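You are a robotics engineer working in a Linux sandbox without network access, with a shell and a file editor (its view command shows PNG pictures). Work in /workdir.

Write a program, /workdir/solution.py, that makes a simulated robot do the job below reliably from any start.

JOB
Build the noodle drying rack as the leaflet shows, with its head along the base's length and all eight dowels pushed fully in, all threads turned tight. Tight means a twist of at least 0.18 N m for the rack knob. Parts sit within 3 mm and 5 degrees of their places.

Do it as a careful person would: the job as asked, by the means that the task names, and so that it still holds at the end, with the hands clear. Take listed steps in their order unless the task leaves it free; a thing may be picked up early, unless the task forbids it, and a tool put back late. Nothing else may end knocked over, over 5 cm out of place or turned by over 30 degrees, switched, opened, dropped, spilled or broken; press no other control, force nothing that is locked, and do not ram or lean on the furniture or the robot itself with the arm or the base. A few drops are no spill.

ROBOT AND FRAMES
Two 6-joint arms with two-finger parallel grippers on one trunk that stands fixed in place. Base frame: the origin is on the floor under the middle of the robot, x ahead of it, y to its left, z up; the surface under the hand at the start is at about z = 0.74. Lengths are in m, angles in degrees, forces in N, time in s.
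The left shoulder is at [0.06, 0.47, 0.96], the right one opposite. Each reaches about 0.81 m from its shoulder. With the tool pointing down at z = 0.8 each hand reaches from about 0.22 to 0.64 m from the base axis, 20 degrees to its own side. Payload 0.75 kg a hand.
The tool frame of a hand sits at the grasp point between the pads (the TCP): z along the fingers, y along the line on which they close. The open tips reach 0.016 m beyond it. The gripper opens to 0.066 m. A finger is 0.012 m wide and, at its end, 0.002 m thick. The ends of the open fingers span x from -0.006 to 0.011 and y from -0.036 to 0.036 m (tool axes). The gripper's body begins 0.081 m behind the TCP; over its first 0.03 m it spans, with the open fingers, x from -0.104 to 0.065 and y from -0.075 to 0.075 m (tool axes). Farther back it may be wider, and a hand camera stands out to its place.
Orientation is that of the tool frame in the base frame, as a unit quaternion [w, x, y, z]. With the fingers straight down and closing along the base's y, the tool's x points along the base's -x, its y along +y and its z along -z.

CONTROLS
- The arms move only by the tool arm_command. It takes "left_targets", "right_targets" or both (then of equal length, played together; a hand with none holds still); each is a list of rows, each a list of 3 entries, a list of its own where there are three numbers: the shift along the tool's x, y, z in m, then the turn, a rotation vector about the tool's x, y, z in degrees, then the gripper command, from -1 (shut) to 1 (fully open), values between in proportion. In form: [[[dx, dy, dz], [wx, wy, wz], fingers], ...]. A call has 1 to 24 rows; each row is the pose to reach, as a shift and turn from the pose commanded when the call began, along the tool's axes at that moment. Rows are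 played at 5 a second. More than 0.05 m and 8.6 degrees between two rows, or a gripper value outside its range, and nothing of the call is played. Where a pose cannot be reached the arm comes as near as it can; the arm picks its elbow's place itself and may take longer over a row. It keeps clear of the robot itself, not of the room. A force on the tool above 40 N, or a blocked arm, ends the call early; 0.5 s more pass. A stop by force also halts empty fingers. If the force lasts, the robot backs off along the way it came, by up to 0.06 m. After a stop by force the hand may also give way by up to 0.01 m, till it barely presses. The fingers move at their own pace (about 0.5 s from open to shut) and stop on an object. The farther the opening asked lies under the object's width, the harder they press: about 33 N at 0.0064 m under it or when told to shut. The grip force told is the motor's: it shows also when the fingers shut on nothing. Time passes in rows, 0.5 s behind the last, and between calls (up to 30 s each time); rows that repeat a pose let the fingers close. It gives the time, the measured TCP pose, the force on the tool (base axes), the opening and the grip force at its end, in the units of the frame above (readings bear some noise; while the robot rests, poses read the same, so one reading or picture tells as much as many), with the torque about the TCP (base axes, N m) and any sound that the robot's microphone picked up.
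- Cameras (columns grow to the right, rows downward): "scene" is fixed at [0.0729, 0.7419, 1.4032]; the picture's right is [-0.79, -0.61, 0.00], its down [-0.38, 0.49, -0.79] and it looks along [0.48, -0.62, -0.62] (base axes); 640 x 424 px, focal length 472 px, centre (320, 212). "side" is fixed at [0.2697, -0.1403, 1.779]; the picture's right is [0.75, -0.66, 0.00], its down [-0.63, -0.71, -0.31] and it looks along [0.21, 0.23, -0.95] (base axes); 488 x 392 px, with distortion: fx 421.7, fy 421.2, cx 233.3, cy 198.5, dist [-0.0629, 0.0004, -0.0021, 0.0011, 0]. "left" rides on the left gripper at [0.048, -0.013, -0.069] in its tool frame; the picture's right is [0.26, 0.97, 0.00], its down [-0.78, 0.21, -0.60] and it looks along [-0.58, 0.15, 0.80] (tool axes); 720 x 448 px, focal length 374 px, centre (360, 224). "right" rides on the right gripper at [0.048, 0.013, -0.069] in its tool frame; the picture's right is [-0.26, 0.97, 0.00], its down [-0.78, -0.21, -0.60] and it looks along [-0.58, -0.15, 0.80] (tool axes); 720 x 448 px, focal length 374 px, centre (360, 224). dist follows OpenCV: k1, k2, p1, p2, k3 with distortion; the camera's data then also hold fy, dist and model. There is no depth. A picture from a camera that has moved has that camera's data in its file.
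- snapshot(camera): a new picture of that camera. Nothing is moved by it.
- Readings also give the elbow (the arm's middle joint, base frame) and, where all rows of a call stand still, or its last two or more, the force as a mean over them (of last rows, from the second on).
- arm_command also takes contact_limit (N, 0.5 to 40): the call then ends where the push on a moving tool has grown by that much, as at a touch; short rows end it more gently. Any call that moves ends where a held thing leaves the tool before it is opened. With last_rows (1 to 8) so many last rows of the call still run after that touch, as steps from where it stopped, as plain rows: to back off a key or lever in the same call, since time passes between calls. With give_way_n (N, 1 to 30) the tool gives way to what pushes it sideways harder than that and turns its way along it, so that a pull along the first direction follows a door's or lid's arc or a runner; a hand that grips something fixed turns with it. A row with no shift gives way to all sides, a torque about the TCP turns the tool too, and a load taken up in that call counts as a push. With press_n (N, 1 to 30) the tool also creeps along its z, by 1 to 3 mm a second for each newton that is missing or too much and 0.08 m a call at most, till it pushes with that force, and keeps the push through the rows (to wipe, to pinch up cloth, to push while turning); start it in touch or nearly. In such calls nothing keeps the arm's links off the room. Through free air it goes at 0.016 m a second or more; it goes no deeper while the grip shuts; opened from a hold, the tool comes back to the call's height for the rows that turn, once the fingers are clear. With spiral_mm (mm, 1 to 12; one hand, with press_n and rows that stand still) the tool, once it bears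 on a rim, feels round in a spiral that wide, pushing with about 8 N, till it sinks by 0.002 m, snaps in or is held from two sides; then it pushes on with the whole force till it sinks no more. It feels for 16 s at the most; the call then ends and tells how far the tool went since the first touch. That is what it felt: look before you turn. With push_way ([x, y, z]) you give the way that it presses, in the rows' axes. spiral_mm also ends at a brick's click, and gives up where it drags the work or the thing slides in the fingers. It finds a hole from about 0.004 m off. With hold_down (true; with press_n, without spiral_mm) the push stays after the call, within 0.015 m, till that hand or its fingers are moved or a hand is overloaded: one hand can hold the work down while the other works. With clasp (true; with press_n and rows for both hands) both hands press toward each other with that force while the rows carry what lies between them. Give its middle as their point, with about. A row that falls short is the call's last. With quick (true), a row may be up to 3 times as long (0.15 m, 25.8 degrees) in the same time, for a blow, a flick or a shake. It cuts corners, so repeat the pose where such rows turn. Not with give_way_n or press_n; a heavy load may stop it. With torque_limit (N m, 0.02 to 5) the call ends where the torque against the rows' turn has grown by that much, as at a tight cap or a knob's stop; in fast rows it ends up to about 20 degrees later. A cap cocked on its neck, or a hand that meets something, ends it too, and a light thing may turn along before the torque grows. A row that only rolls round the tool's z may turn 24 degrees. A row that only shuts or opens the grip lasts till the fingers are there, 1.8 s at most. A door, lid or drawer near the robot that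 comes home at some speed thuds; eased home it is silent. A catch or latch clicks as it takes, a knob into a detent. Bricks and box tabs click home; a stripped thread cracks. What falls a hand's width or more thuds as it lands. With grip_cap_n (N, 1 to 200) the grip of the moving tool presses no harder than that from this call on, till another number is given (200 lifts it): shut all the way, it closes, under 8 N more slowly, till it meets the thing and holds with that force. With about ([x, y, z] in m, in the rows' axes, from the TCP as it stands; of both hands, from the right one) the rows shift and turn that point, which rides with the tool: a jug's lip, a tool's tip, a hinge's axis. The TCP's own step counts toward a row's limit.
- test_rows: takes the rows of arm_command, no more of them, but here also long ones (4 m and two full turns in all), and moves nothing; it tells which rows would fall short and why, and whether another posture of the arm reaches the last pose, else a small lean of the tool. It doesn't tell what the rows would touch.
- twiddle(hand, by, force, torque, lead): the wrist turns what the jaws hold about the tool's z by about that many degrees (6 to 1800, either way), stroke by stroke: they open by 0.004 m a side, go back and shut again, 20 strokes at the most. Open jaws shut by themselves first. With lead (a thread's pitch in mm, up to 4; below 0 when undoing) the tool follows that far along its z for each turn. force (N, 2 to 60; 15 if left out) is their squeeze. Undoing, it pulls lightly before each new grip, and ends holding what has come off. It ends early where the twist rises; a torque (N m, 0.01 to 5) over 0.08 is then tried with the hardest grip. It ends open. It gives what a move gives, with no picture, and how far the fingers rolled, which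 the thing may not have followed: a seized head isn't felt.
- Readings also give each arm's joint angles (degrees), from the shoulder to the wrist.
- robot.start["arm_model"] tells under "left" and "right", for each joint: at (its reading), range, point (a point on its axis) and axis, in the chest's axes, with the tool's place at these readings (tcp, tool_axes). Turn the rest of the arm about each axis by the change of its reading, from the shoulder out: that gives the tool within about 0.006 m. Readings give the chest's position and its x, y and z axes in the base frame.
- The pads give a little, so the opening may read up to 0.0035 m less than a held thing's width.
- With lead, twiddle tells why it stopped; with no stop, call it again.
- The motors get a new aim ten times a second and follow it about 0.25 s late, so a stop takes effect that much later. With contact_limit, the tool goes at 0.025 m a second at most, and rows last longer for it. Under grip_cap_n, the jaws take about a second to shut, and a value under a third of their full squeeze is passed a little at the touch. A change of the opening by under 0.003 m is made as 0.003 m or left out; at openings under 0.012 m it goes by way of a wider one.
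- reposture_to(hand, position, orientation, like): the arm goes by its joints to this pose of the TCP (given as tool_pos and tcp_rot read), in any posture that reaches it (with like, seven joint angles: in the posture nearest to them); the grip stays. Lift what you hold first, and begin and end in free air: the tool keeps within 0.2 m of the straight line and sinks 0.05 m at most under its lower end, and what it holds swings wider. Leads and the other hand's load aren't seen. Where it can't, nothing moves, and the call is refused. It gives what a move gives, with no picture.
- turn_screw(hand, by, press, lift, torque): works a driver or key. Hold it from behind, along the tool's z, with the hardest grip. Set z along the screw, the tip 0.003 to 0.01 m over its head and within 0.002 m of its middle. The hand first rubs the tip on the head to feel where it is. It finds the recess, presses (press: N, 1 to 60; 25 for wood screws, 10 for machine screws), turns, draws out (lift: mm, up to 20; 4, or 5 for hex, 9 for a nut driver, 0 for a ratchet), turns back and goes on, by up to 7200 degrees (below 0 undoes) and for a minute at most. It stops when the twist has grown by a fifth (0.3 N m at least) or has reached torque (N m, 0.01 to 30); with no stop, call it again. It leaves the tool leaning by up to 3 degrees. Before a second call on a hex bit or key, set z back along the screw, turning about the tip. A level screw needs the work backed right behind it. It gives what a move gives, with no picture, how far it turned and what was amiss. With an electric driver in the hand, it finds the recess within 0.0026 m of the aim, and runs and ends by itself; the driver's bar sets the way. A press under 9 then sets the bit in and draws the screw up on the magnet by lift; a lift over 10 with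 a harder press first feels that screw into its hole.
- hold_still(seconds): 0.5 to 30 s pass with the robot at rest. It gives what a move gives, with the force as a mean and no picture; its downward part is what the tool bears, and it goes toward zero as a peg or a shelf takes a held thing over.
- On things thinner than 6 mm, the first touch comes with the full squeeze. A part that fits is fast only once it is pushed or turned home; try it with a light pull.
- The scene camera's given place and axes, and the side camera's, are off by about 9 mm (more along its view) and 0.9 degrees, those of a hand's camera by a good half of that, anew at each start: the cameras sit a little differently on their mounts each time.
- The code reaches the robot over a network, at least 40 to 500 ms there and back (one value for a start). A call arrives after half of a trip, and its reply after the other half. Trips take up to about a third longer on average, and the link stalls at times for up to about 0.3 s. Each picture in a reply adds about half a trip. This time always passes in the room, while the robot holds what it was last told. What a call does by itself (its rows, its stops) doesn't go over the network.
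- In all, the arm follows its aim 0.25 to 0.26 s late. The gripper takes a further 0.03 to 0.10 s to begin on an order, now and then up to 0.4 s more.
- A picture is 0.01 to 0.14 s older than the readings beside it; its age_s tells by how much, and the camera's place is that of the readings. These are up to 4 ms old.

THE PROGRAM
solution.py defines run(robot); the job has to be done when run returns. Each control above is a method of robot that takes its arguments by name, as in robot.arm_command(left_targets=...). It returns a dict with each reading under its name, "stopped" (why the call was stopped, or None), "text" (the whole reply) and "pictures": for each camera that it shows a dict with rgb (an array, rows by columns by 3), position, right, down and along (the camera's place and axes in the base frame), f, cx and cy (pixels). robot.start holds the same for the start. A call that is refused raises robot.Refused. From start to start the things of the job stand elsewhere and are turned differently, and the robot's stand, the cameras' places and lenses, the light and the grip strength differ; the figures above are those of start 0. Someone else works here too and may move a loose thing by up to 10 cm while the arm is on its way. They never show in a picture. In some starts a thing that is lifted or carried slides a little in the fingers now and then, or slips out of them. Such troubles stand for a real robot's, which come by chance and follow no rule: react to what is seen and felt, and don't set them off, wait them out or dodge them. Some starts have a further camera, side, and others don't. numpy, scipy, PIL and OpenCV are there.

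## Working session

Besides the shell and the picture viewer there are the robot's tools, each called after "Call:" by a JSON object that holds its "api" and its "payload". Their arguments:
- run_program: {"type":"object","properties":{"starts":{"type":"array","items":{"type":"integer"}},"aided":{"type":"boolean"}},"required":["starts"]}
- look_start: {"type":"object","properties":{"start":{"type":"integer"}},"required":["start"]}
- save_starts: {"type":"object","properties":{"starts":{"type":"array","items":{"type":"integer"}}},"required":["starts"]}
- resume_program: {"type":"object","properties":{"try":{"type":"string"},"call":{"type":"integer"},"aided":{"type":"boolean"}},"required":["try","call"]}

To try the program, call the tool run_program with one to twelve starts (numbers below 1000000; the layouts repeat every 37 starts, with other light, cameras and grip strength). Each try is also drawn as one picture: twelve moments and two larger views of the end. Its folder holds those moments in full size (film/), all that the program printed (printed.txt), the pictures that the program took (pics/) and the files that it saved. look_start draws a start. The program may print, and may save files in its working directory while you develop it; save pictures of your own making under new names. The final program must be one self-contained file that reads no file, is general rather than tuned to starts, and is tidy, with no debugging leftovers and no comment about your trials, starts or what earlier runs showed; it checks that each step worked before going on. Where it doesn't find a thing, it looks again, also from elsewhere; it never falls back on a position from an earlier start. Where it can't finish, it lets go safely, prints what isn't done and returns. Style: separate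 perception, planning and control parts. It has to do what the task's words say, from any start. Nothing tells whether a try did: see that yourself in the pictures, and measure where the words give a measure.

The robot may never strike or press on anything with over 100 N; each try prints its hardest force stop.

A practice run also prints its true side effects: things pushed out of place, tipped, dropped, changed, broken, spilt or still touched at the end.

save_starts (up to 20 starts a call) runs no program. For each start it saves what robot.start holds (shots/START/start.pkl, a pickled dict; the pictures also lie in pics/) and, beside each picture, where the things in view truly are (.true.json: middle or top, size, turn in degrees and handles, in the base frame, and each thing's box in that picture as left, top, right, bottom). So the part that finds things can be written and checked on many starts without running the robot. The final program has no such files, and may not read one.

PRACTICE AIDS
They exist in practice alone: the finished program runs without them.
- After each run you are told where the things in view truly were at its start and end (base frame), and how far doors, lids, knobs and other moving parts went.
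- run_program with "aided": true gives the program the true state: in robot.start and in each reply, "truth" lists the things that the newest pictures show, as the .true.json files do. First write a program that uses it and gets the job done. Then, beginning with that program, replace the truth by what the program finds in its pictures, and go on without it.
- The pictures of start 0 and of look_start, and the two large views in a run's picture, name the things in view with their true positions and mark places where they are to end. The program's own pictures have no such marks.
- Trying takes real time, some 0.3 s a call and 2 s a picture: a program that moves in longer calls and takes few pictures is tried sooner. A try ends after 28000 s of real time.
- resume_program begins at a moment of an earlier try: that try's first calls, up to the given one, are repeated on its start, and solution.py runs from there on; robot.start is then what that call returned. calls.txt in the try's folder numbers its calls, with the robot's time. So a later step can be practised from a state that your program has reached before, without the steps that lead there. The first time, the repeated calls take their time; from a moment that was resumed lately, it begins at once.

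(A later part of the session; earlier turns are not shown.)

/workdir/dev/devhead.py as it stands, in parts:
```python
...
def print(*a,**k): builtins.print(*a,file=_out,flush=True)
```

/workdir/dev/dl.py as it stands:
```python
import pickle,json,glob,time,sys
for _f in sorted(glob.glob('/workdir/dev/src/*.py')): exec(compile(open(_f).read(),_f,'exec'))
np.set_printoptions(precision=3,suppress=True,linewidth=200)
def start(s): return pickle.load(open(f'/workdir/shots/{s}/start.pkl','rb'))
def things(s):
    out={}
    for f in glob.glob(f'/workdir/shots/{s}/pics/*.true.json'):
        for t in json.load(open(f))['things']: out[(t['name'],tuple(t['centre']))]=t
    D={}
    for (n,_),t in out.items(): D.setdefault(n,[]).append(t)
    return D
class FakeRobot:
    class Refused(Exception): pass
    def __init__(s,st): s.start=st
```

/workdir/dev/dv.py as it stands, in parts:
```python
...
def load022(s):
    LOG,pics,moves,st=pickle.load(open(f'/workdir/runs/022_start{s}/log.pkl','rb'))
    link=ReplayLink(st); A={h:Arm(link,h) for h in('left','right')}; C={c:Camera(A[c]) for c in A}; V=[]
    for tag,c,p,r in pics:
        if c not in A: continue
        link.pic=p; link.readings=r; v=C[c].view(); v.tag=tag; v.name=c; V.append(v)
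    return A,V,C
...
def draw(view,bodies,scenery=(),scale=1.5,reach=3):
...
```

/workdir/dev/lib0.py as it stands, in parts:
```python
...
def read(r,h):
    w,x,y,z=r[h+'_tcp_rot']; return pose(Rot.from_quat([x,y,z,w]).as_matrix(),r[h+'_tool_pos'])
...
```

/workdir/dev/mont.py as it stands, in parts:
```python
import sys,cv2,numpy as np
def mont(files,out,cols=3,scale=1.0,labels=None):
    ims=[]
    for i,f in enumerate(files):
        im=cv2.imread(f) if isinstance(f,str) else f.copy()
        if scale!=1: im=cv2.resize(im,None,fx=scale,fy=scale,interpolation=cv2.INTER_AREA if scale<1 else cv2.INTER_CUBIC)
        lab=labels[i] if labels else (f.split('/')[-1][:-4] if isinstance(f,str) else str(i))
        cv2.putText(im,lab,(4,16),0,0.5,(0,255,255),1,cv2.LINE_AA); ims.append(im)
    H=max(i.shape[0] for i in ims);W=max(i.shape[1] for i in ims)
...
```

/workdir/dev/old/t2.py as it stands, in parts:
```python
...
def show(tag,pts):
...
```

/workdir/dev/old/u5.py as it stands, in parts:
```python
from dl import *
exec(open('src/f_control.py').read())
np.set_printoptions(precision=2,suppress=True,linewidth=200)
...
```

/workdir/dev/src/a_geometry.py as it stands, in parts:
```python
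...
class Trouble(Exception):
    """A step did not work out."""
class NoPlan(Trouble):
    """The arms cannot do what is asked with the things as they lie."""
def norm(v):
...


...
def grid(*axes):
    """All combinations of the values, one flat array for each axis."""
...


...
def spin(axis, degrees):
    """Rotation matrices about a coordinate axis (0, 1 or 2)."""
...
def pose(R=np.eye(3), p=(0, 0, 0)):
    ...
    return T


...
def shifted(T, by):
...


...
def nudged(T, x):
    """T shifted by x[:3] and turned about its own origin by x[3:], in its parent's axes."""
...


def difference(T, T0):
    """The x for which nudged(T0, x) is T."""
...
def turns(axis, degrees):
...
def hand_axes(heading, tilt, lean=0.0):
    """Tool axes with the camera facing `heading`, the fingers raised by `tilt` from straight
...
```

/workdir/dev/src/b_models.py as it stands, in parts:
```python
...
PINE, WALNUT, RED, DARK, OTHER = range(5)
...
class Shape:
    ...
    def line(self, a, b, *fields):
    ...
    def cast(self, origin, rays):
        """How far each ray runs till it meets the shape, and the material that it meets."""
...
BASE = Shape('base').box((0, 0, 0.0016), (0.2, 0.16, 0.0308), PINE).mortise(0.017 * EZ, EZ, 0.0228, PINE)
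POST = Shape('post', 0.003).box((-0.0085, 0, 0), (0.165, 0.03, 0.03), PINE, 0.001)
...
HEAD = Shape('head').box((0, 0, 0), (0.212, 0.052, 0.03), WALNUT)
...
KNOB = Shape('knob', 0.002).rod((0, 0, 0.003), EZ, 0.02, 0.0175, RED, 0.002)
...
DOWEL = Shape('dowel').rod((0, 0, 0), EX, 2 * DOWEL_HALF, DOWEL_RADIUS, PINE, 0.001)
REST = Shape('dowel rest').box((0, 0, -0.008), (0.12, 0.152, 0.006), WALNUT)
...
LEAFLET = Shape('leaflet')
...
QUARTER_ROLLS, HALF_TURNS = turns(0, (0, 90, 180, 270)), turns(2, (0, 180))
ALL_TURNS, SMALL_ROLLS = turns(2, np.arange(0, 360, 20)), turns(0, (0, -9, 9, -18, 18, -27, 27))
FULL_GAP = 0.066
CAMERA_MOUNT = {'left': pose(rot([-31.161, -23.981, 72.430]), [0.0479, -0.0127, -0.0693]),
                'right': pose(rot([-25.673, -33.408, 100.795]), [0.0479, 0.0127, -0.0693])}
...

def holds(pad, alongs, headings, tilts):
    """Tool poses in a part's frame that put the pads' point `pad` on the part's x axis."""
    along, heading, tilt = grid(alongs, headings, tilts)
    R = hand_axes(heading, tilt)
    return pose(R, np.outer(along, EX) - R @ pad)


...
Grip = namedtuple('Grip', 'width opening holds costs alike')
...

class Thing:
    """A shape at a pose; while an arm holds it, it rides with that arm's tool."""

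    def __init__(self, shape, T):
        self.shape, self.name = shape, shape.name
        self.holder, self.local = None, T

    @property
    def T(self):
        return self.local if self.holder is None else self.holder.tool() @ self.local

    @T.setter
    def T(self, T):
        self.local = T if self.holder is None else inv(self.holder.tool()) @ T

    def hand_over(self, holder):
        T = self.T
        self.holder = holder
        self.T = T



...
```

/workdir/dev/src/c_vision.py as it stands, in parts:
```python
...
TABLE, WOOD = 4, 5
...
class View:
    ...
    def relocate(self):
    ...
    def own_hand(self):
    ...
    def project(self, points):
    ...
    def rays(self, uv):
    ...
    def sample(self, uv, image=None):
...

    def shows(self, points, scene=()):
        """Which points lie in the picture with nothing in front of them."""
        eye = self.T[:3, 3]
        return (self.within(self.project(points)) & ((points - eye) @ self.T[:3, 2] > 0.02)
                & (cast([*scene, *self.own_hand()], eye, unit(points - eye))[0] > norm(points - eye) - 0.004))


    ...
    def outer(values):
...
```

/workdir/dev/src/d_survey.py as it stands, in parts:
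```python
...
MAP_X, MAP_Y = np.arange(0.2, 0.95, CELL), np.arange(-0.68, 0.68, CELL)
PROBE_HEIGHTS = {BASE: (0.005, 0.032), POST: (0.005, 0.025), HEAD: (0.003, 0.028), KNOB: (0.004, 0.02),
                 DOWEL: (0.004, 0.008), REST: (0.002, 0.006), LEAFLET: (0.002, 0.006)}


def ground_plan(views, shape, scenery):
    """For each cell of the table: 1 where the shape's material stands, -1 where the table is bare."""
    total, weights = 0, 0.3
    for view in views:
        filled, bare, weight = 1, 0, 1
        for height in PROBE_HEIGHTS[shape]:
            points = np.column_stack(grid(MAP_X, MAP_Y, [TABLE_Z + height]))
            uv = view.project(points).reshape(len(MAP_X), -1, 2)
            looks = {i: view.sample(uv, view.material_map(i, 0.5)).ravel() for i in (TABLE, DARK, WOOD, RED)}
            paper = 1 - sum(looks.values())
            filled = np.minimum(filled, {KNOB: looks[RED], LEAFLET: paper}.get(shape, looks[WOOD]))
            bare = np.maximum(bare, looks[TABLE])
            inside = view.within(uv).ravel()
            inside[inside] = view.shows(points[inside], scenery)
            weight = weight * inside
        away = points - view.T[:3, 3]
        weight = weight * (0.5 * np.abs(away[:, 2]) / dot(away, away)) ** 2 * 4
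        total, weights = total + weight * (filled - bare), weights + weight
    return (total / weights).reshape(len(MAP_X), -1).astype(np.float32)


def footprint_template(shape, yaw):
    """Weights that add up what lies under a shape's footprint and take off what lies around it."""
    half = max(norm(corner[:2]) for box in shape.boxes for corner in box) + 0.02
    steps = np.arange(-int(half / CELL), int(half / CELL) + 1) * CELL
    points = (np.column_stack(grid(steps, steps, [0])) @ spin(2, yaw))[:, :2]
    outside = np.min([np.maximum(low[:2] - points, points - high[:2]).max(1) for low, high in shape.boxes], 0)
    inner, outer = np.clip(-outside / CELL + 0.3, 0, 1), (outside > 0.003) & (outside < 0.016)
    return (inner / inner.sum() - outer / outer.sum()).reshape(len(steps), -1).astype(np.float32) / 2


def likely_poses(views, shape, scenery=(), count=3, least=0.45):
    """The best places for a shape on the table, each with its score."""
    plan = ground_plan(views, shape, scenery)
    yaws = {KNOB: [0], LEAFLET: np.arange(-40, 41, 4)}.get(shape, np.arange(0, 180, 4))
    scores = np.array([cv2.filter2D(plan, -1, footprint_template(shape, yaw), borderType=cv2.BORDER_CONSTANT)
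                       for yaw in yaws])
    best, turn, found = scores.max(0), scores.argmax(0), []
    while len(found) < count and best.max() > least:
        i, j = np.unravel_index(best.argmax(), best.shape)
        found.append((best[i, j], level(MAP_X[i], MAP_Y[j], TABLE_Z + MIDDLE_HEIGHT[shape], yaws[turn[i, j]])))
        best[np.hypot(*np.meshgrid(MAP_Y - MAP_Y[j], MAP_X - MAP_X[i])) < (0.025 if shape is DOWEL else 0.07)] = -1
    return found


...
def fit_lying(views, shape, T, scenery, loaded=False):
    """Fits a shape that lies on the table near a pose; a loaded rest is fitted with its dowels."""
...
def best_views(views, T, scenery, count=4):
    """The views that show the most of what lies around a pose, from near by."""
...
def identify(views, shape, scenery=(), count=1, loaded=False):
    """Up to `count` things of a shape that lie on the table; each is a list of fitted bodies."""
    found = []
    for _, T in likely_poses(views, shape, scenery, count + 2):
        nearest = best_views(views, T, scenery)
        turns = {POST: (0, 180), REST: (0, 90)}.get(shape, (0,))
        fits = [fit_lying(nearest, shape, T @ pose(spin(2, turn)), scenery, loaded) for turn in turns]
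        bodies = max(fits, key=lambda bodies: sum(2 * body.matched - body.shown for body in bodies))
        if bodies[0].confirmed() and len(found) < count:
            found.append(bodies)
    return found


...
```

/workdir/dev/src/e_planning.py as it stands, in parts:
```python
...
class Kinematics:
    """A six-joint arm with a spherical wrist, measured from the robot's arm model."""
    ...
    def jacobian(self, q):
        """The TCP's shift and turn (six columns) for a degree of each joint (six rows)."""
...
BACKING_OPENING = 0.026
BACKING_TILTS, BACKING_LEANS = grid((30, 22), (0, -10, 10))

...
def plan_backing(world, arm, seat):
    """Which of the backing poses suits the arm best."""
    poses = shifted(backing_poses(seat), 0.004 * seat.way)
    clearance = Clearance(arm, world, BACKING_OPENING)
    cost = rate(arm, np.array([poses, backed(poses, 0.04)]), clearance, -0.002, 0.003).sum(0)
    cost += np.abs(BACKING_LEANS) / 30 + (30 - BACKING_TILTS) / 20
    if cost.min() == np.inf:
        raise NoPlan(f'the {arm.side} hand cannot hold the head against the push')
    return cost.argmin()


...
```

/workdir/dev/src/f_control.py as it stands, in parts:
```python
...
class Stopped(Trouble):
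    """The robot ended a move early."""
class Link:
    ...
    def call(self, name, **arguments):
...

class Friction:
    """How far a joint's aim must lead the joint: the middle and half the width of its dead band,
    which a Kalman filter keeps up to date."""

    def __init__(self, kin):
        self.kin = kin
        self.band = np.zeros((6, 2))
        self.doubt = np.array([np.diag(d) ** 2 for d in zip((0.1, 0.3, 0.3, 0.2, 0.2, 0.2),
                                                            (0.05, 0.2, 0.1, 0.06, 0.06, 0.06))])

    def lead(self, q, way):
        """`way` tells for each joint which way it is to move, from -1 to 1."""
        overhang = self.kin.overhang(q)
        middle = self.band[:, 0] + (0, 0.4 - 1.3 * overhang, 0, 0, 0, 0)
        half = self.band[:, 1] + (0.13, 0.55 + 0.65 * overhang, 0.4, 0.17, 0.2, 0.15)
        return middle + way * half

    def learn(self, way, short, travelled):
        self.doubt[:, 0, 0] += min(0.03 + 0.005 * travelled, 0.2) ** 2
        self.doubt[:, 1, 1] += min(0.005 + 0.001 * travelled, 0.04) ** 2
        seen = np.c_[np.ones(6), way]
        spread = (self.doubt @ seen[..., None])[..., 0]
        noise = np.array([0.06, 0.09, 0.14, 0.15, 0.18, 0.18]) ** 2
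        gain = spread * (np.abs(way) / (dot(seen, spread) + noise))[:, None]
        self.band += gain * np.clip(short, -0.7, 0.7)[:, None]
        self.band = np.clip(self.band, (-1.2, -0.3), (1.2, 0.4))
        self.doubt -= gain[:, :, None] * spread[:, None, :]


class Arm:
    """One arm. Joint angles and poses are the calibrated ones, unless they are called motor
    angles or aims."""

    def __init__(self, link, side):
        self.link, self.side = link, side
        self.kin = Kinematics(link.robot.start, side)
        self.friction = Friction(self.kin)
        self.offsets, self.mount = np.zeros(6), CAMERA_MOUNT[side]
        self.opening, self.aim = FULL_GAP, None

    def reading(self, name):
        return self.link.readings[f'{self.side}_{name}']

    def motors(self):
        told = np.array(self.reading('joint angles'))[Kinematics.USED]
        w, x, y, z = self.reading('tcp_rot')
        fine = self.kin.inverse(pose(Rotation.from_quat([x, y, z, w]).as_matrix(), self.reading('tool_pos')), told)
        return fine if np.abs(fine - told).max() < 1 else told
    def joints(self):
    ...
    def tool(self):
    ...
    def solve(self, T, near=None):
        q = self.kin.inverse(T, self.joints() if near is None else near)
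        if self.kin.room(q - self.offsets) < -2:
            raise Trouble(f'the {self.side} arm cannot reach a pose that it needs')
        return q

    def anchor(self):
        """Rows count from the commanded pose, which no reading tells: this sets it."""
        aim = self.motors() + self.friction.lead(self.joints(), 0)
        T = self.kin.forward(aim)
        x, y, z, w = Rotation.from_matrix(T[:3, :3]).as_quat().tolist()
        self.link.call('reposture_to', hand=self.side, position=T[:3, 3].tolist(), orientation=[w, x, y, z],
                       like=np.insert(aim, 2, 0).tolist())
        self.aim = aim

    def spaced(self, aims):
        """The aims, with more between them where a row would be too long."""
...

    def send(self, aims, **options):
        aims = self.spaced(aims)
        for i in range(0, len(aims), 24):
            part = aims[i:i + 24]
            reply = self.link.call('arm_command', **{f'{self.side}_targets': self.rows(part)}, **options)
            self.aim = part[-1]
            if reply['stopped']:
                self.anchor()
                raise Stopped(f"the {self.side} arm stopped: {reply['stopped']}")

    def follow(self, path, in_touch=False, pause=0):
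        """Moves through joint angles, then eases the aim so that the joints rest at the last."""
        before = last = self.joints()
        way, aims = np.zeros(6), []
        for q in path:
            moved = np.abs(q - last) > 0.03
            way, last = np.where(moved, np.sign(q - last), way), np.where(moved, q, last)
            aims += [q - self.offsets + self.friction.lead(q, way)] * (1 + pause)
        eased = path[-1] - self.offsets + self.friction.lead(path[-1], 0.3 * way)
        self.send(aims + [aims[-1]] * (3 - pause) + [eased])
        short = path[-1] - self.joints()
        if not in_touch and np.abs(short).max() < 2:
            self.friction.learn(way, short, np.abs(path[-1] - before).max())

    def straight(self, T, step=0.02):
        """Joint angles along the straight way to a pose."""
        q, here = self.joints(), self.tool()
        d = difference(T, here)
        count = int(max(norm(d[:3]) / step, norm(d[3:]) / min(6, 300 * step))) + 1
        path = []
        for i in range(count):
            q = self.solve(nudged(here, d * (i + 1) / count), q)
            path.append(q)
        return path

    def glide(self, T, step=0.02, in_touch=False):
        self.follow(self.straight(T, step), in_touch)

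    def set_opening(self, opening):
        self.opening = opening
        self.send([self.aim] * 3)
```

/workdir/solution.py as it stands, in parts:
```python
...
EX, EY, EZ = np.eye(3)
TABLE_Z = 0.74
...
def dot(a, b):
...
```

```bash
cd /workdir/dev/src; python3 - <<'E'
s=open('b_models.py').read()
a=s.index('def holds(');b=s.index('class Thing:')
s=s[:a]+'''class Grip:
    """How a part may be gripped: its width between the pads, the opening for the approach and the
    turns that leave it the same. Each hold is given by the place along the part, the hand's
    heading and tilt, how far the tips reach past the part's axis, and a cost."""

    def __init__(self, width, opening, alike, holds):
        along, heading, tilt, past, self.costs = np.transpose(holds)
        R = hand_axes(heading, tilt)
        pads = (0.003, 0, 0.016) - np.outer(past, EZ)
        self.holds = pose(R, np.outer(along, EX) - (R @ pads[..., None])[..., 0])
        self.width, self.opening, self.alike = width, opening, alike


GRIPS = {
    POST: Grip(0.03, 0.046, QUARTER_ROLLS, [
        (along, heading, tilt, 0.0105, 5 * along + heading / 180 + abs(tilt) / 75)
        for along, heading, tilt in product((0.005, 0.03), (0, 180), (0, -15, 15))]),
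    HEAD: Grip(0.052, FULL_GAP, HALF_TURNS, [
        (0, 0, tilt, 0.01, (tilt - 15) ** 2 / 1500) for tilt in (-15, 0, 10, 20, 28)]),
    KNOB: Grip(0.035, 0.052, ALL_TURNS, [(0, 0, tilt, 0.007, tilt ** 2 / 3000) for tilt in (0, 15, 30, 38)]),
    DOWEL: Grip(0.012, 0.028, (HALF_TURNS[:, None] @ SMALL_ROLLS).reshape(-1, 4, 4), [
        (0.008, 0, 35, 0.0105, 0), (0.008, 0, 27, 0.0105, 0.5), (0.008, 0, 25, 0.0025, 1.5)])}


'''+s[b:]
open('b_models.py','w').write(s)

s=open('e_planning.py').read()
s=s.replace("grid((30, 22), (0, -10, 10))","grid((38, 31), (0, -10, 10))").replace("(30 - BACKING_TILTS) / 20","(38 - BACKING_TILTS) / 20")
open('e_planning.py','w').write(s)

s=open('f_control.py').read()
a=s.index('class Friction:');b=s.index('class Arm:')
s=s[:a]+s[b:]
s=s.replace('''    angles or aims."""

    def __init__(self, link, side):
        self.link, self.side = link, side
        self.kin = Kinematics(link.robot.start, side)
        self.friction = Friction(self.kin)
        self.offsets, self.mount = np.zeros(6), CAMERA_MOUNT[side]
        self.opening, self.aim = FULL_GAP, None
''','''    angles or aims."""
    STIFFNESS = np.array([2.55, 4.0, 5.5, 1.45, 2.7, 0.165])

    def __init__(self, link, side):
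        self.link, self.side = link, side
        self.kin = Kinematics(link.robot.start, side)
        self.offsets, self.mount = np.zeros(6), CAMERA_MOUNT[side]
        self.opening, self.aim, self.trim = FULL_GAP, None, np.zeros(6)
''')
s=s.replace("raise Trouble(f'the {self.side} arm cannot reach a pose that it needs')","raise NoPlan(f'the {self.side} arm cannot reach a pose that it needs')")
s=s.replace('''    def anchor(self):
        """Rows count from the commanded pose, which no reading tells: this sets it."""
        aim = self.motors() + self.friction.lead(self.joints(), 0)
''','''    def aim_for(self, q, way=0, force=np.zeros(3)):
        """The aim that brings the soft joints to q against sag and friction, moving each the
        given way (-1 to 1), with the TCP exerting a force."""
        overhang = self.kin.overhang(q)
        sag = np.array([0, -0.13 - 1.52 * overhang, -0.34, 0, 0, 0]) + self.trim
        friction = np.array([0.155, 0.48 + 0.76 * overhang, 0.38, 0.18, 0.17, 0.14])
        torques = np.degrees(self.kin.jacobian(q)[:, :3] @ force)
        return q - self.offsets + sag + way * friction + torques / self.STIFFNESS

    def anchor(self):
        """Rows count from the commanded pose, which no reading tells: this sets it."""
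        aim = self.aim_for(self.joints())
''')
a=s.index('    def send(')
s=s[:a]+'''    def send(self, aims, **options):
        aims = self.spaced(aims)
        for i in range(0, len(aims), 24):
            command({self: aims[i:i + 24]}, **options)

    def follow(self, path, in_touch=False, pause=0):
        """Moves through joint angles, then eases the aim so that the joints rest at the last.
        In free air, what the joints fall short trims later aims."""
        before = last = self.joints()
        way, aims = np.zeros(6), []
        for q in path:
            moved = np.abs(q - last) > 0.03
            way, last = np.where(moved, np.sign(q - last), way), np.where(moved, q, last)
            aims += [self.aim_for(q, way)] * (1 + pause)
        self.send(aims + [aims[-1]] * (3 - pause) + [self.aim_for(path[-1], 0.3 * way)])
        short = path[-1] - self.joints()
        if not in_touch and np.abs(short).max() < 2.5:
            gain = 0.4 + 0.03 * min(np.abs(path[-1] - before).max(), 10)
            self.trim = np.clip(self.trim + gain * np.clip(short, -0.8, 0.8) * np.abs(way), -1.5, 1.5)

    def straight(self, T, step=0.02):
        """Joint angles along the straight way to a pose."""
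        q, here = self.joints(), self.tool()
        d = difference(T, here)
        count = int(max(norm(d[:3]) / step, norm(d[3:]) / min(6, 300 * step))) + 1
        path = []
        for i in range(count):
            q = self.solve(nudged(here, d * (i + 1) / count), q)
            path.append(q)
        return path

    def glide(self, T, step=0.02, in_touch=False):
        self.follow(self.straight(T, step), in_touch)

    def short_of(self, T):
        return T[:3, 3] - self.tool()[:3, 3]

    def settle(self, T, tolerance=0.0006, step=0.01, loose=np.zeros(3)):
        """Goes to a pose and corrects till it is there; along `loose` it may be further off."""
        for attempt in range(9):
            d = difference(T, self.tool())
            miss = d[:3] - 0.7 * (d[:3] @ loose) * loose
            if max(norm(miss), norm(d[3:]) / 1000) < tolerance * (1 + 0.08 * attempt):
                return
            self.glide(T, step)
        if norm(self.short_of(T)) > 0.003 + tolerance:
            raise Trouble(f'the {self.side} hand does not get to its place')

    def relax(self):
        """Stops pressing on whatever the hand touches."""
        aim = self.aim_for(self.joints())
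        self.send([(self.aim + aim) / 2, aim, aim])

    def set_opening(self, opening):
        self.opening = opening
        self.send([self.aim] * 3)

    def roll(self, angle, **options):
        """Turns the last joint alone."""
        self.send([np.r_[self.aim[:5], angle]] * 3, **options)


def command(aims, **options):
    """Plays lists of aims, one for each arm given."""
    link = next(iter(aims)).link
    reply = link.call('arm_command', **{f'{arm.side}_targets': arm.rows(aims[arm]) for arm in aims}, **options)
    for arm in aims:
        arm.aim = aims[arm][-1]
    if reply['stopped']:
        for arm in aims:
            arm.anchor()
        raise Stopped(f"a move was stopped: {reply['stopped']}")


def press_between(pusher, backer, way, travel, most):
    """One hand pushes along `way` by up to `travel` while the other holds against it. The force
    rises in small steps, equal on both sides, and each hand is steered to stay on its line."""
    arms, signs = (pusher, backer), (1, -1)
    starts = [arm.tool() for arm in arms]
    steering, force, balance, closed = np.zeros((2, 6)), 0.0, 0.0, 0.0

    def aims(share):
        goals = [arm.solve(T) for arm, T in zip(arms, (shifted(starts[0], closed * way), starts[1]))]
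        ahead = np.clip(20 * (pusher.solve(shifted(pusher.tool(), 0.002 * way)) - pusher.joints()), -1, 1)
        return [arm.aim_for(q, share * ahead * (sign > 0), share * (sign * force - balance) * way) + share * steer
                for arm, q, sign, steer in zip(arms, goals, signs, steering)]

    for _ in range(40):
        shorts = np.array([difference(start, arm.tool()) for arm, start in zip(arms, starts)])
        along = shorts[:, :3] @ way
        gained, closed = along[1] - along[0] - closed, along[1] - along[0]
        if closed > travel or force >= most and gained < 0.0005:
            break
        if gained < 0.0015:
            force = min(force + 3, most)
        balance -= 200 * (along[1] + gained / 2)
        shorts[:, :3] -= np.outer(along, way)
        steering += [0.5 * np.linalg.lstsq(arm.kin.jacobian(arm.joints()).T, short, 1e-6)[0]
                     for arm, short in zip(arms, shorts)]
        steering = np.clip(steering, -1.5, 1.5)
        command({arm: [(arm.aim + aim) / 2, aim, aim] for arm, aim in zip(arms, aims(1))})
    command(dict(zip(arms, zip(*[aims(share) for share in (0.8, 0.6, 0.4, 0.2, 0, 0)]))))


def twist_tight(arm, opening):
    """Turns what lies between the fingers clockwise, stroke by stroke, till it resists a twist of
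    about 0.3 N m. The wrist's lag behind its aim tells the twist."""
    lag = 0.33 / Arm.STIFFNESS[5]
    for _ in range(11):
        arm.set_opening(opening)
        arm.roll(-150)
        arm.set_opening(0)
        try:
            arm.roll(140, torque_limit=0.2)
        except Stopped:
            while arm.motors()[5] < 160:
                before = arm.motors()[5]
                arm.roll(before + 1.5 * lag)
                if arm.aim[5] - arm.motors()[5] > lag:
                    arm.roll(arm.motors()[5])
                    return
    raise Trouble('the knob does not get tight')

'''
open('f_control.py','w').write(s)

s=open('c_vision.py').read()
s=s.replace('''    def shows(self''','''    def unhidden(self, scene):
        """A mask of the pixels in which neither the hand nor the scene's things show."""
        columns, rows = self.size // 8
        uv = np.column_stack(grid(np.arange(rows), np.arange(columns))[::-1]) * 8 + 3.5
        free = np.isinf(cast([*scene, *self.own_hand()], self.T[:3, 3], self.rays(uv))[0])
        return cv2.resize(free.reshape(rows, columns).astype(np.float32), tuple(self.size)) ** 3

    def shows(self''')
open('c_vision.py','w').write(s)

s=open('d_survey.py').read()
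a=s.index('def ground_plan');b=s.index('def footprint_template')
s=s[:a]+'''def ground_plan(views, shape, scenery):
    """For each cell of the table: 1 where the shape's material stands, -1 where the table is bare."""
    total, weights = 0, 0.3
    cells = np.column_stack(grid(MAP_X, MAP_Y, [TABLE_Z])).reshape(len(MAP_X), -1, 3)
    for view in views:
        paper = 1 - view.looks[..., [TABLE, DARK, WOOD, RED]].sum(-1)
        material = {KNOB: view.looks[..., RED], LEAFLET: paper}.get(shape, view.looks[..., WOOD])
        maps = cv2.copyMakeBorder(np.dstack([material, view.looks[..., TABLE], view.unhidden(scenery)]),
                                  1, 1, 1, 1, cv2.BORDER_CONSTANT)
        filled, bare, seen = np.moveaxis([view.sample(view.project(cells + height * EZ) + 1, maps)
                                          for height in PROBE_HEIGHTS[shape]], -1, 0)
        away = cells - view.T[:3, 3]
        weight = seen.min(0) * (away[..., 2] / dot(away, away)) ** 2
        total, weights = total + weight * (filled.min(0) - bare.max(0)), weights + weight
    return (total / weights).astype(np.float32)


'''+s[b:]
s=s.replace('''        turns = {POST: (0, 180), REST: (0, 90)}.get(shape, (0,))
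        fits = [fit_lying(nearest, shape, T @ pose(spin(2, turn)), scenery, loaded) for turn in turns]
''','''        fits = [fit_lying(nearest, shape, T @ turn, scenery, loaded) for turn in MISTAKABLE.get(shape, [np.eye(4)])]
''')
s=s.replace('''def ground_plan''','''MISTAKABLE = {POST: pose(spin(2, (0, 180)), [(0, 0, 0), (-0.017, 0, 0)]), REST: turns(2, (0, 90)),
              BASE: turns(2, (0, 90))}


def ground_plan''',1).replace("LEAFLET: (0.002, 0.006)}\n\n\nMISTAKABLE","LEAFLET: (0.002, 0.006)}\nMISTAKABLE")
s=s.replace("{KNOB: [0], LEAFLET: np.arange(-40, 41, 4)}.get(shape, np.arange(0, 180, 4))","{KNOB: [0], LEAFLET: np.arange(-40, 41, 4), POST: np.arange(0, 360, 4)}.get(shape, np.arange(0, 180, 4))")
open('d_survey.py','w').write(s)
E
cd ..; python3 t7.py 0 1 2 3 5 8 24 30 2>&1 | cut -c1-420
```

```text
0 0.63(-22.0 2.0 5.0) 0.68(-10.0 6.0 5.0) 0.62(-10.0 -14.0 1.0) 0.59(-10.0 -30.0 -11.0) 0.55(2.0 22.0 -7.0) 0.69(-18.0 -6.0 -3.0) 1.8
   11 [0.9 0.5 0.7 0.8 0.8 0.5 0.8 1.9 1.8 1.5 1.2] (2.8 3.9 0.5) 2.8
   12 [0.9 0.4 0.8 1.  1.  0.6 0.8 1.9 1.1 1.2 0.8 1.2] (3.0 4.1 0.6) 3.8
   leaf 0.40? dowel rest[63. 62. 43. 40.] 270/331(8.7 5.7 0.6) 0.82 253/282(1.7 3.6 0.5) 0.90 head[85. 50. 47. 47.] 280/310(7.7 3.1 0.7) post[81. 56. 49. 28.] 378/418(2.0 1.8 0.1) knob[71. 31. 28. 27.] 56/78(3.1 3.0 -6.0) 11.9
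   32 [1.  1.4 1.8 3. ] (3.7 4.2 0.7) (8.0 4.6 0.7) (3.2 4.7 0.7) (7.7 2.2 0.8) (2.4 2.9 0.2) 13.6
   [ 0.8  0.1 -0.2 -3.4 -0.4 -0.  -8.6  0.3  5.5 -0.2 -0.1  0. ] [ 1.7  0.2 -0.3 -3.1 -2.6 -3.1 -4.1 -1.1  6.8 -0.2 -0.4 -0.1]
1 0.62(0.0 4.0 1.0) 0.71(12.0 4.0 5.0) 0.56(-12.0 16.0 1.0) 0.59(16.0 4.0 -11.0) 0.67(-4.0 -8.0 1.0) 0.65(-4.0 -12.0 -3.0) 1.8
   12 [ 0.8  1.7  2.3  1.7  1.1  1.2  0.9  0.7  1.  19.6  1.4  1.1] (0.6 -3.4 -0.3) 2.9
   12 [0.8 1.6 2.4 1.7 1.  1.2 1.  1.  1.3 1.2 1.2 1.4] (0.6 -3.5 -0.2) 3.9
   leaf 0.52? dowel rest[70. 63. 41. 34.] 325/353(1.1 -2.8 -0.1) 0.92 287/352(0.1 -3.1 0.5) 0.82 head[84. 53. 52. 50.] 334/456(-0.6 -3.3 0.1) post[88. 58. 54. 29.] 292/307(0.4 -3.0 0.1) knob[76. 33. 26. 26.] 130/169(1.1 -3.1 -28.0) 12.4
   31 [1.1 1.6 1.8 3. ] (0.2 -2.4 -0.2) (0.4 -2.0 -0.2) (0.3 -2.6 0.5) (-0.6 -3.0 0.0) (-0.2 -2.5 0.1) 14.1
   [-0.7 -0.2  0.3  2.4 -0.6 -4.6  4.1 -0.7 -8.8  0.1 -0.6  0.1] [ 1.3  0.4 -0.4 -4.1  0.4  2.4  4.9 -2.  -0.2 -0.3  0.3  0.1]
2 0.69(-5.0 -4.0 3.0) 0.62(-13.0 4.0 3.0) 0.68(3.0 8.0 3.0) 0.78(11.0 16.0 3.0) 0.72(-5.0 -8.0 3.0) 0.58(-9.0 24.0 3.0) 1.8
   12 [ 1.   1.7  0.8  1.   1.3  1.   0.9  0.9  0.5 24.7  0.5 15.7] (-3.0 -0.5 -0.0) 2.8
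   12 [ 1.1  1.8  0.8  1.1  1.3  1.1  0.8  0.7  0.4 22.1  0.5 15.9] (-3.1 -0.5 -0.0) 3.9
   leaf 0.45(-2.5 1.0 -2.0) dowel rest[68. 62. 37. 36.] 247/312(-4.3 -0.8 0.2) 0.79 326/362(-0.1 -1.5 -0.1) 0.90 head[87. 53. 52. 50.] 358/433(-3.6 -0.4 0.1) post[86. 62. 51. 29.] 397/432(-1.7 -2.9 0.1) knob[80. 33. 32. 28.] 170/196(-1.6 0.0 9.0) 11.8
   34 [0.9 1.  1.4 3.9] (-2.5 -1.5 -0.2) (-3.4 -1.8 -0.1) (0.7 -2.5 -0.3) (-3.4 -1.0 -0.0) (-0.5 -1.4 -0.2) 13.5
   [ 0.6  0.  -0.2 -1.1 -0.  -0.9 -4.9  3.2  4.2 -0.1 -0.2  0. ] [-0.6  0.  -0.1  0.7  1.7  1.5  6.2 -1.2 -6.5  0.3  0.2  0. ]
3 0.66(-4.0 -2.0 -2.0) 0.63(8.0 -2.0 -2.0) 0.64(-16.0 -6.0 -2.0) 0.59(-4.0 -10.0 2.0) 0.63(8.0 -6.0 2.0) 0.48(-12.0 -30.0 2.0) 1.7
   12 [0.9 1.4 1.  1.  0.9 1.3 0.8 1.2 0.9 1.5 0.9 1.2] (0.9 4.4 0.1) 2.6
   12 [0.9 1.3 0.9 1.  0.9 1.3 0.7 1.2 0.7 1.5 0.8 1.2] (0.9 4.4 0.1) 3.6
   leaf 0.50? dowel rest[66. 46. 40. 34.] 261/339(-14.7 -634.5 -33.7) 0.77 218/268(-1.4 4.7 0.9) 0.81 head[91. 53. 50. 44.] 361/390(3.1 1.9 1.1) post[71. 51. 48. 28.] 318/333(-0.9 2.2 0.4) knob[57. 31. 28. 28.] 133/136(1.1 2.4 73.0) 11.4
   31 [0.9 1.2 1.5 2.5] (0.4 4.6 0.2) (-15.1 -634.0 -33.7) (-1.7 4.2 0.9) (3.5 2.3 1.1) (-1.7 3.0 0.4) 13.1
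   [-0.3 -0.1  0.2 -0.7  0.3  0.5 -4.   0.5  4.2  0.1 -0.4 -0. ] [-0.   0.1 -0.3  1.4 -1.1  4.  -9.7 -1.5  2.1 -0.3  0.   0.1]
5 0.54(17.0 7.0 88.0) 0.59(-11.0 -21.0 4.0) 0.51(13.0 -49.0 88.0) 0.55(5.0 3.0 8.0) 0.59(-15.0 7.0 8.0) 0.68(5.0 -1.0 4.0) 1.9
   10 [1.1 1.5 2.4 2.2 1.4 1.9 1.1 3.  0.8 1.2] (-4.0 5.8 0.5) 2.9
   12 [0.9 2.3 2.4 1.5 2.3 1.4 1.7 0.6 1.1 1.1 0.8 1.4] (-3.5 6.5 0.4) 3.9
   leaf 0.43? dowel rest[67. 60. 38. 32.] 266/333(-0.7 6.1 0.2) 0.80 222/307(-7.0 6.3 0.7) 0.72 head[82. 51. 49. 45.] 291/367(-3.0 5.1 1.0) post[85. 58. 55. 35.] 332/347(-6.3 2.5 0.7) knob[65. 34. 29. 28.] 11.5
   30 [1.1 1.5 1.7 4.3] (-3.6 4.9 0.2) (-1.5 5.0 0.2) (-5.4 3.8 0.6) (-2.6 3.1 0.8) (-5.9 0.7 0.7) 13.0
   [-0.  -0.1  0.1 -1.1  2.4  0.6 -6.9  1.   4.3 -0.   0.2 -0. ] [ -0.9  -0.3   0.3   3.5   0.1   3.2   6.1   0.1 -11.9  -0.1  -0.1   0.1]
8 0.55(-8.0 14.0 4.0) 0.65(-4.0 -6.0 4.0) 0.70(-4.0 10.0 4.0) 0.67(4.0 6.0 4.0) 0.67(0.0 -14.0 4.0) 0.58(8.0 6.0 4.0) 1.7
   11 [1.  1.5 1.1 1.  1.1 0.8 1.1 1.1 0.6 1.  1.3] (0.3 -1.3 -0.3) 2.7
   12 [1.1 1.4 1.2 1.1 1.1 0.9 0.9 1.  1.3 0.7 1.2 1.2] (0.3 -1.4 -0.3) 3.8
   leaf 0.42? dowel rest[65. 57. 40. 39.] 261/335(-1.7 -0.8 -0.9) 0.78 278/313(3.2 -3.1 -0.6) 0.89 head[91. 52. 49. 38.] 344/372(-0.3 -0.9 -0.4) post[63. 46. 42. 28.] 283/441(1.1 0.6 -0.0) knob[77. 27. 25. 24.] 98/131(0.1 0.1 -63.0) 11.6
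   28 [1.  1.3 1.7 2.7] (0.7 -0.8 -0.2) (0.8 -1.5 -0.8) (3.3 -2.1 -0.4) (-0.6 -0.6 -0.3) (1.7 0.7 -0.1) 13.2
   [ 0.5 -0.1  0.2 -0.7 -1.4 -3.  -1.7  1.9 -2.3 -0.1  0.   0.1] [-0.4 -0.  -0.2  0.4  0.9  1.5 -1.4 -3.6  1.9 -0.4  0.   0. ]
24 0.74(12.0 1.0 -4.0) 0.53(12.0 -3.0 -4.0) 0.59(0.0 9.0 -4.0) 0.68(12.0 5.0 4.0) 0.56(8.0 -3.0 4.0) 0.74(0.0 9.0 4.0) 1.8
   12 [0.8 1.7 0.7 1.2 1.1 1.1 2.6 1.7 1.8 1.  1.  1.9] (0.7 -1.3 -0.6) 2.8
   12 [0.8 1.7 0.7 1.2 1.  1.1 2.8 1.8 1.6 1.1 1.1 1.8] (0.7 -1.3 -0.6) 3.8
   leaf 0.51? dowel rest[75. 69. 51. 51.] 171/237(-0.6 -0.4 -0.3) 0.72 314/345(-0.5 -0.2 0.0) 0.91 head[85. 50. 49. 49.] 753/791(1.1 -2.4 -0.3) post[84. 60. 46. 29.] 441/476(-1.2 -2.0 0.2) knob[76. 33. 30. 26.] 143/153(-1.2 -1.3 55.0) 13.0
   36 [1.1 1.5 2.1 3.3] (0.1 -0.8 -0.4) (-0.6 -0.8 -0.1) (-0.2 -1.1 0.2) (0.3 -1.1 -0.1) (-1.2 -1.9 0.4) 14.8
   [-0.7 -0.   0.   1.9  0.2 -0.  -0.8 -2.2 -0.   0.2 -0.2  0. ] [-0.1  0.1 -0.3  0.3  0.8  2.2  8.7  0.7 -8.9 -0.7  0.5  0.1]
30 0.67(-5.0 0.0 -1.0) 0.55(-9.0 12.0 -1.0) 0.50(7.0 -4.0 -1.0) 0.57(11.0 16.0 -1.0) 0.80(19.0 20.0 -1.0) 0.58(3.0 8.0 3.0) 1.7
   12 [0.4 0.9 1.  0.7 0.5 0.5 0.5 1.1 0.9 0.9 0.7 1.2] (-3.4 -5.1 -0.3) 2.6
   12 [0.4 1.  1.1 0.7 0.5 0.4 0.4 1.1 0.9 0.8 0.7 1.2] (-3.5 -5.2 -0.3) 3.5
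   leaf 0.45? dowel rest[72. 65. 41. 38.] 330/351(-2.0 -4.6 -0.9) 0.90 217/260(-5.4 -4.4 -0.7) 0.83 head[90. 54. 46. 41.] 291/301(-6.2 -3.2 -0.5) post[71. 51. 38. 29.] 299/311(-2.7 -3.2 -0.0) knob[85. 32. 29. 28.] 94/132(-4.0 -3.3 -17.0) 10.6
   31 [0.9 1.1 1.7 2.3] (-4.6 -4.7 -0.3) (-2.7 -4.1 -0.9) (-5.8 -4.5 -0.7) (-7.2 -3.1 -0.5) (-3.3 -4.6 0.2) 12.2
   [-0.3  0.  -0.   2.1  0.3 -2.2 -6.7  3.5  4.1 -0.3 -0.3  0. ] [-0.2  0.   0.  -0.8  2.2  2.2  6.1 -1.6 -0.9  0.  -0.   0.1]
```

```bash
cd /workdir/dev; cat > t9.py <<'E'
from dv import *
ims=[]
for s in (5,0,2):
    A,V,C=load022(s); cal,TH,_=pickle.load(open(f'/tmp/cal{s}.pkl','rb'))
    for a,(o,m) in zip(A.values(),cal): a.offsets,a.mount=o,m
    [v.relocate() for v in V]
    SH={x.name:x for x in(BASE,POST,HEAD,KNOB,DOWEL,REST)}
    scen=[(SH[n],T) for n,T in TH if n!='knob']
    T=likely_poses(V,KNOB,scen)[0][1]; near=best_views(V,T,scen); B=fit_lying(near,KNOB,T,scen); print(B[0].matched,B[0].shown)
    for v in near[:4]:
        im=draw(v,B,scen,scale=4); u,w=(v.project(B[0].T[:3,3])*4).astype(int); im=np.pad(im,((160,160),(160,160),(0,0))); ims.append(im[w:w+320,u:u+320])
mont(ims,'/workdir/v/m.jpg',4,1,['']*99)
E
python3 t9.py
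```

```text
76 79
58 81
125 161Traceback (most recent call last):
  File "/workdir/dev/t9.py", line 12, in <module>
    mont(ims,'/workdir/v/m.jpg',4,1,['']*99)
    ~~~~^^^^^^^^^^^^^^^^^^^^^^^^^^^^^^^^^^^^
  File "/workdir/dev/mont.py", line 8, in mont
    cv2.putText(im,lab,(4,16),0,0.5,(0,255,255),1,cv2.LINE_AA); ims.append(im)
    ~~~~~~~~~~~^^^^^^^^^^^^^^^^^^^^^^^^^^^^^^^^^^^^^^^^^^^^^^^
cv2.error: OpenCV(4.12.0) :-1: error: (-5:Bad argument) in function 'putText'
> Overload resolution failed:
>  - Layout of the output array img is incompatible with cv::Mat
>  - Expected Ptr<cv::UMat> for argument 'img'
```

View /workdir/v/m.jpg

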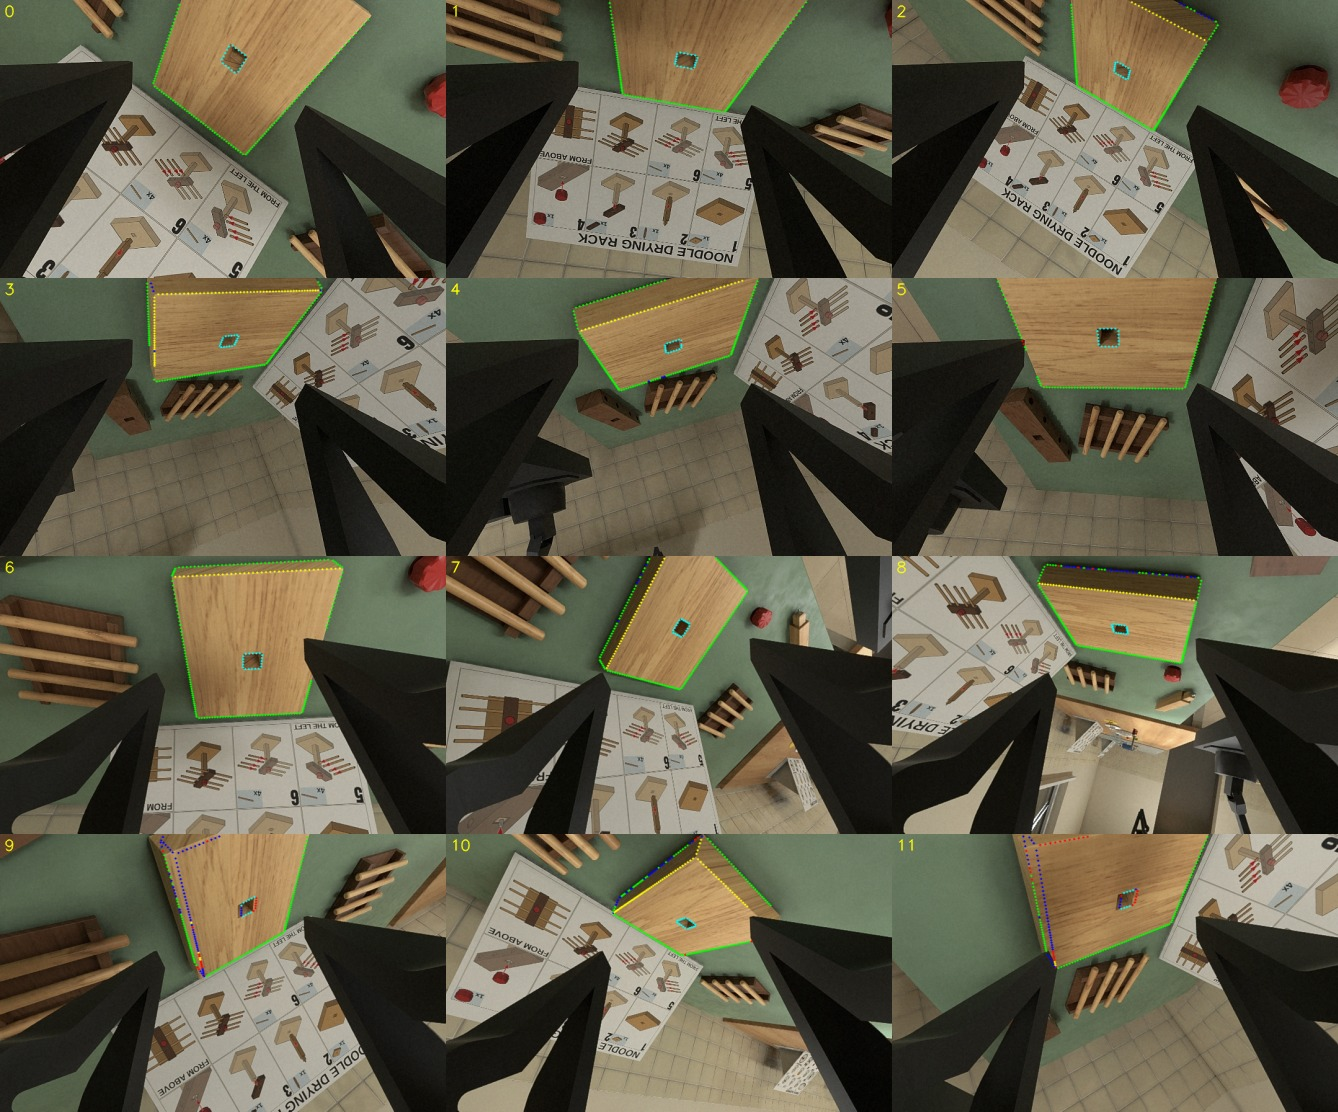

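```bash
cd /workdir/dev; sed -i 's/ims.append(im\[w:w+320,u:u+320\])/ims.append(im[w:w+320,u:u+320].copy()) if 0<=u<2880 and 0<=w<1792 else 0/' t9.py; python3 t9.py
```

```text
76 79
58 81
125 161
```

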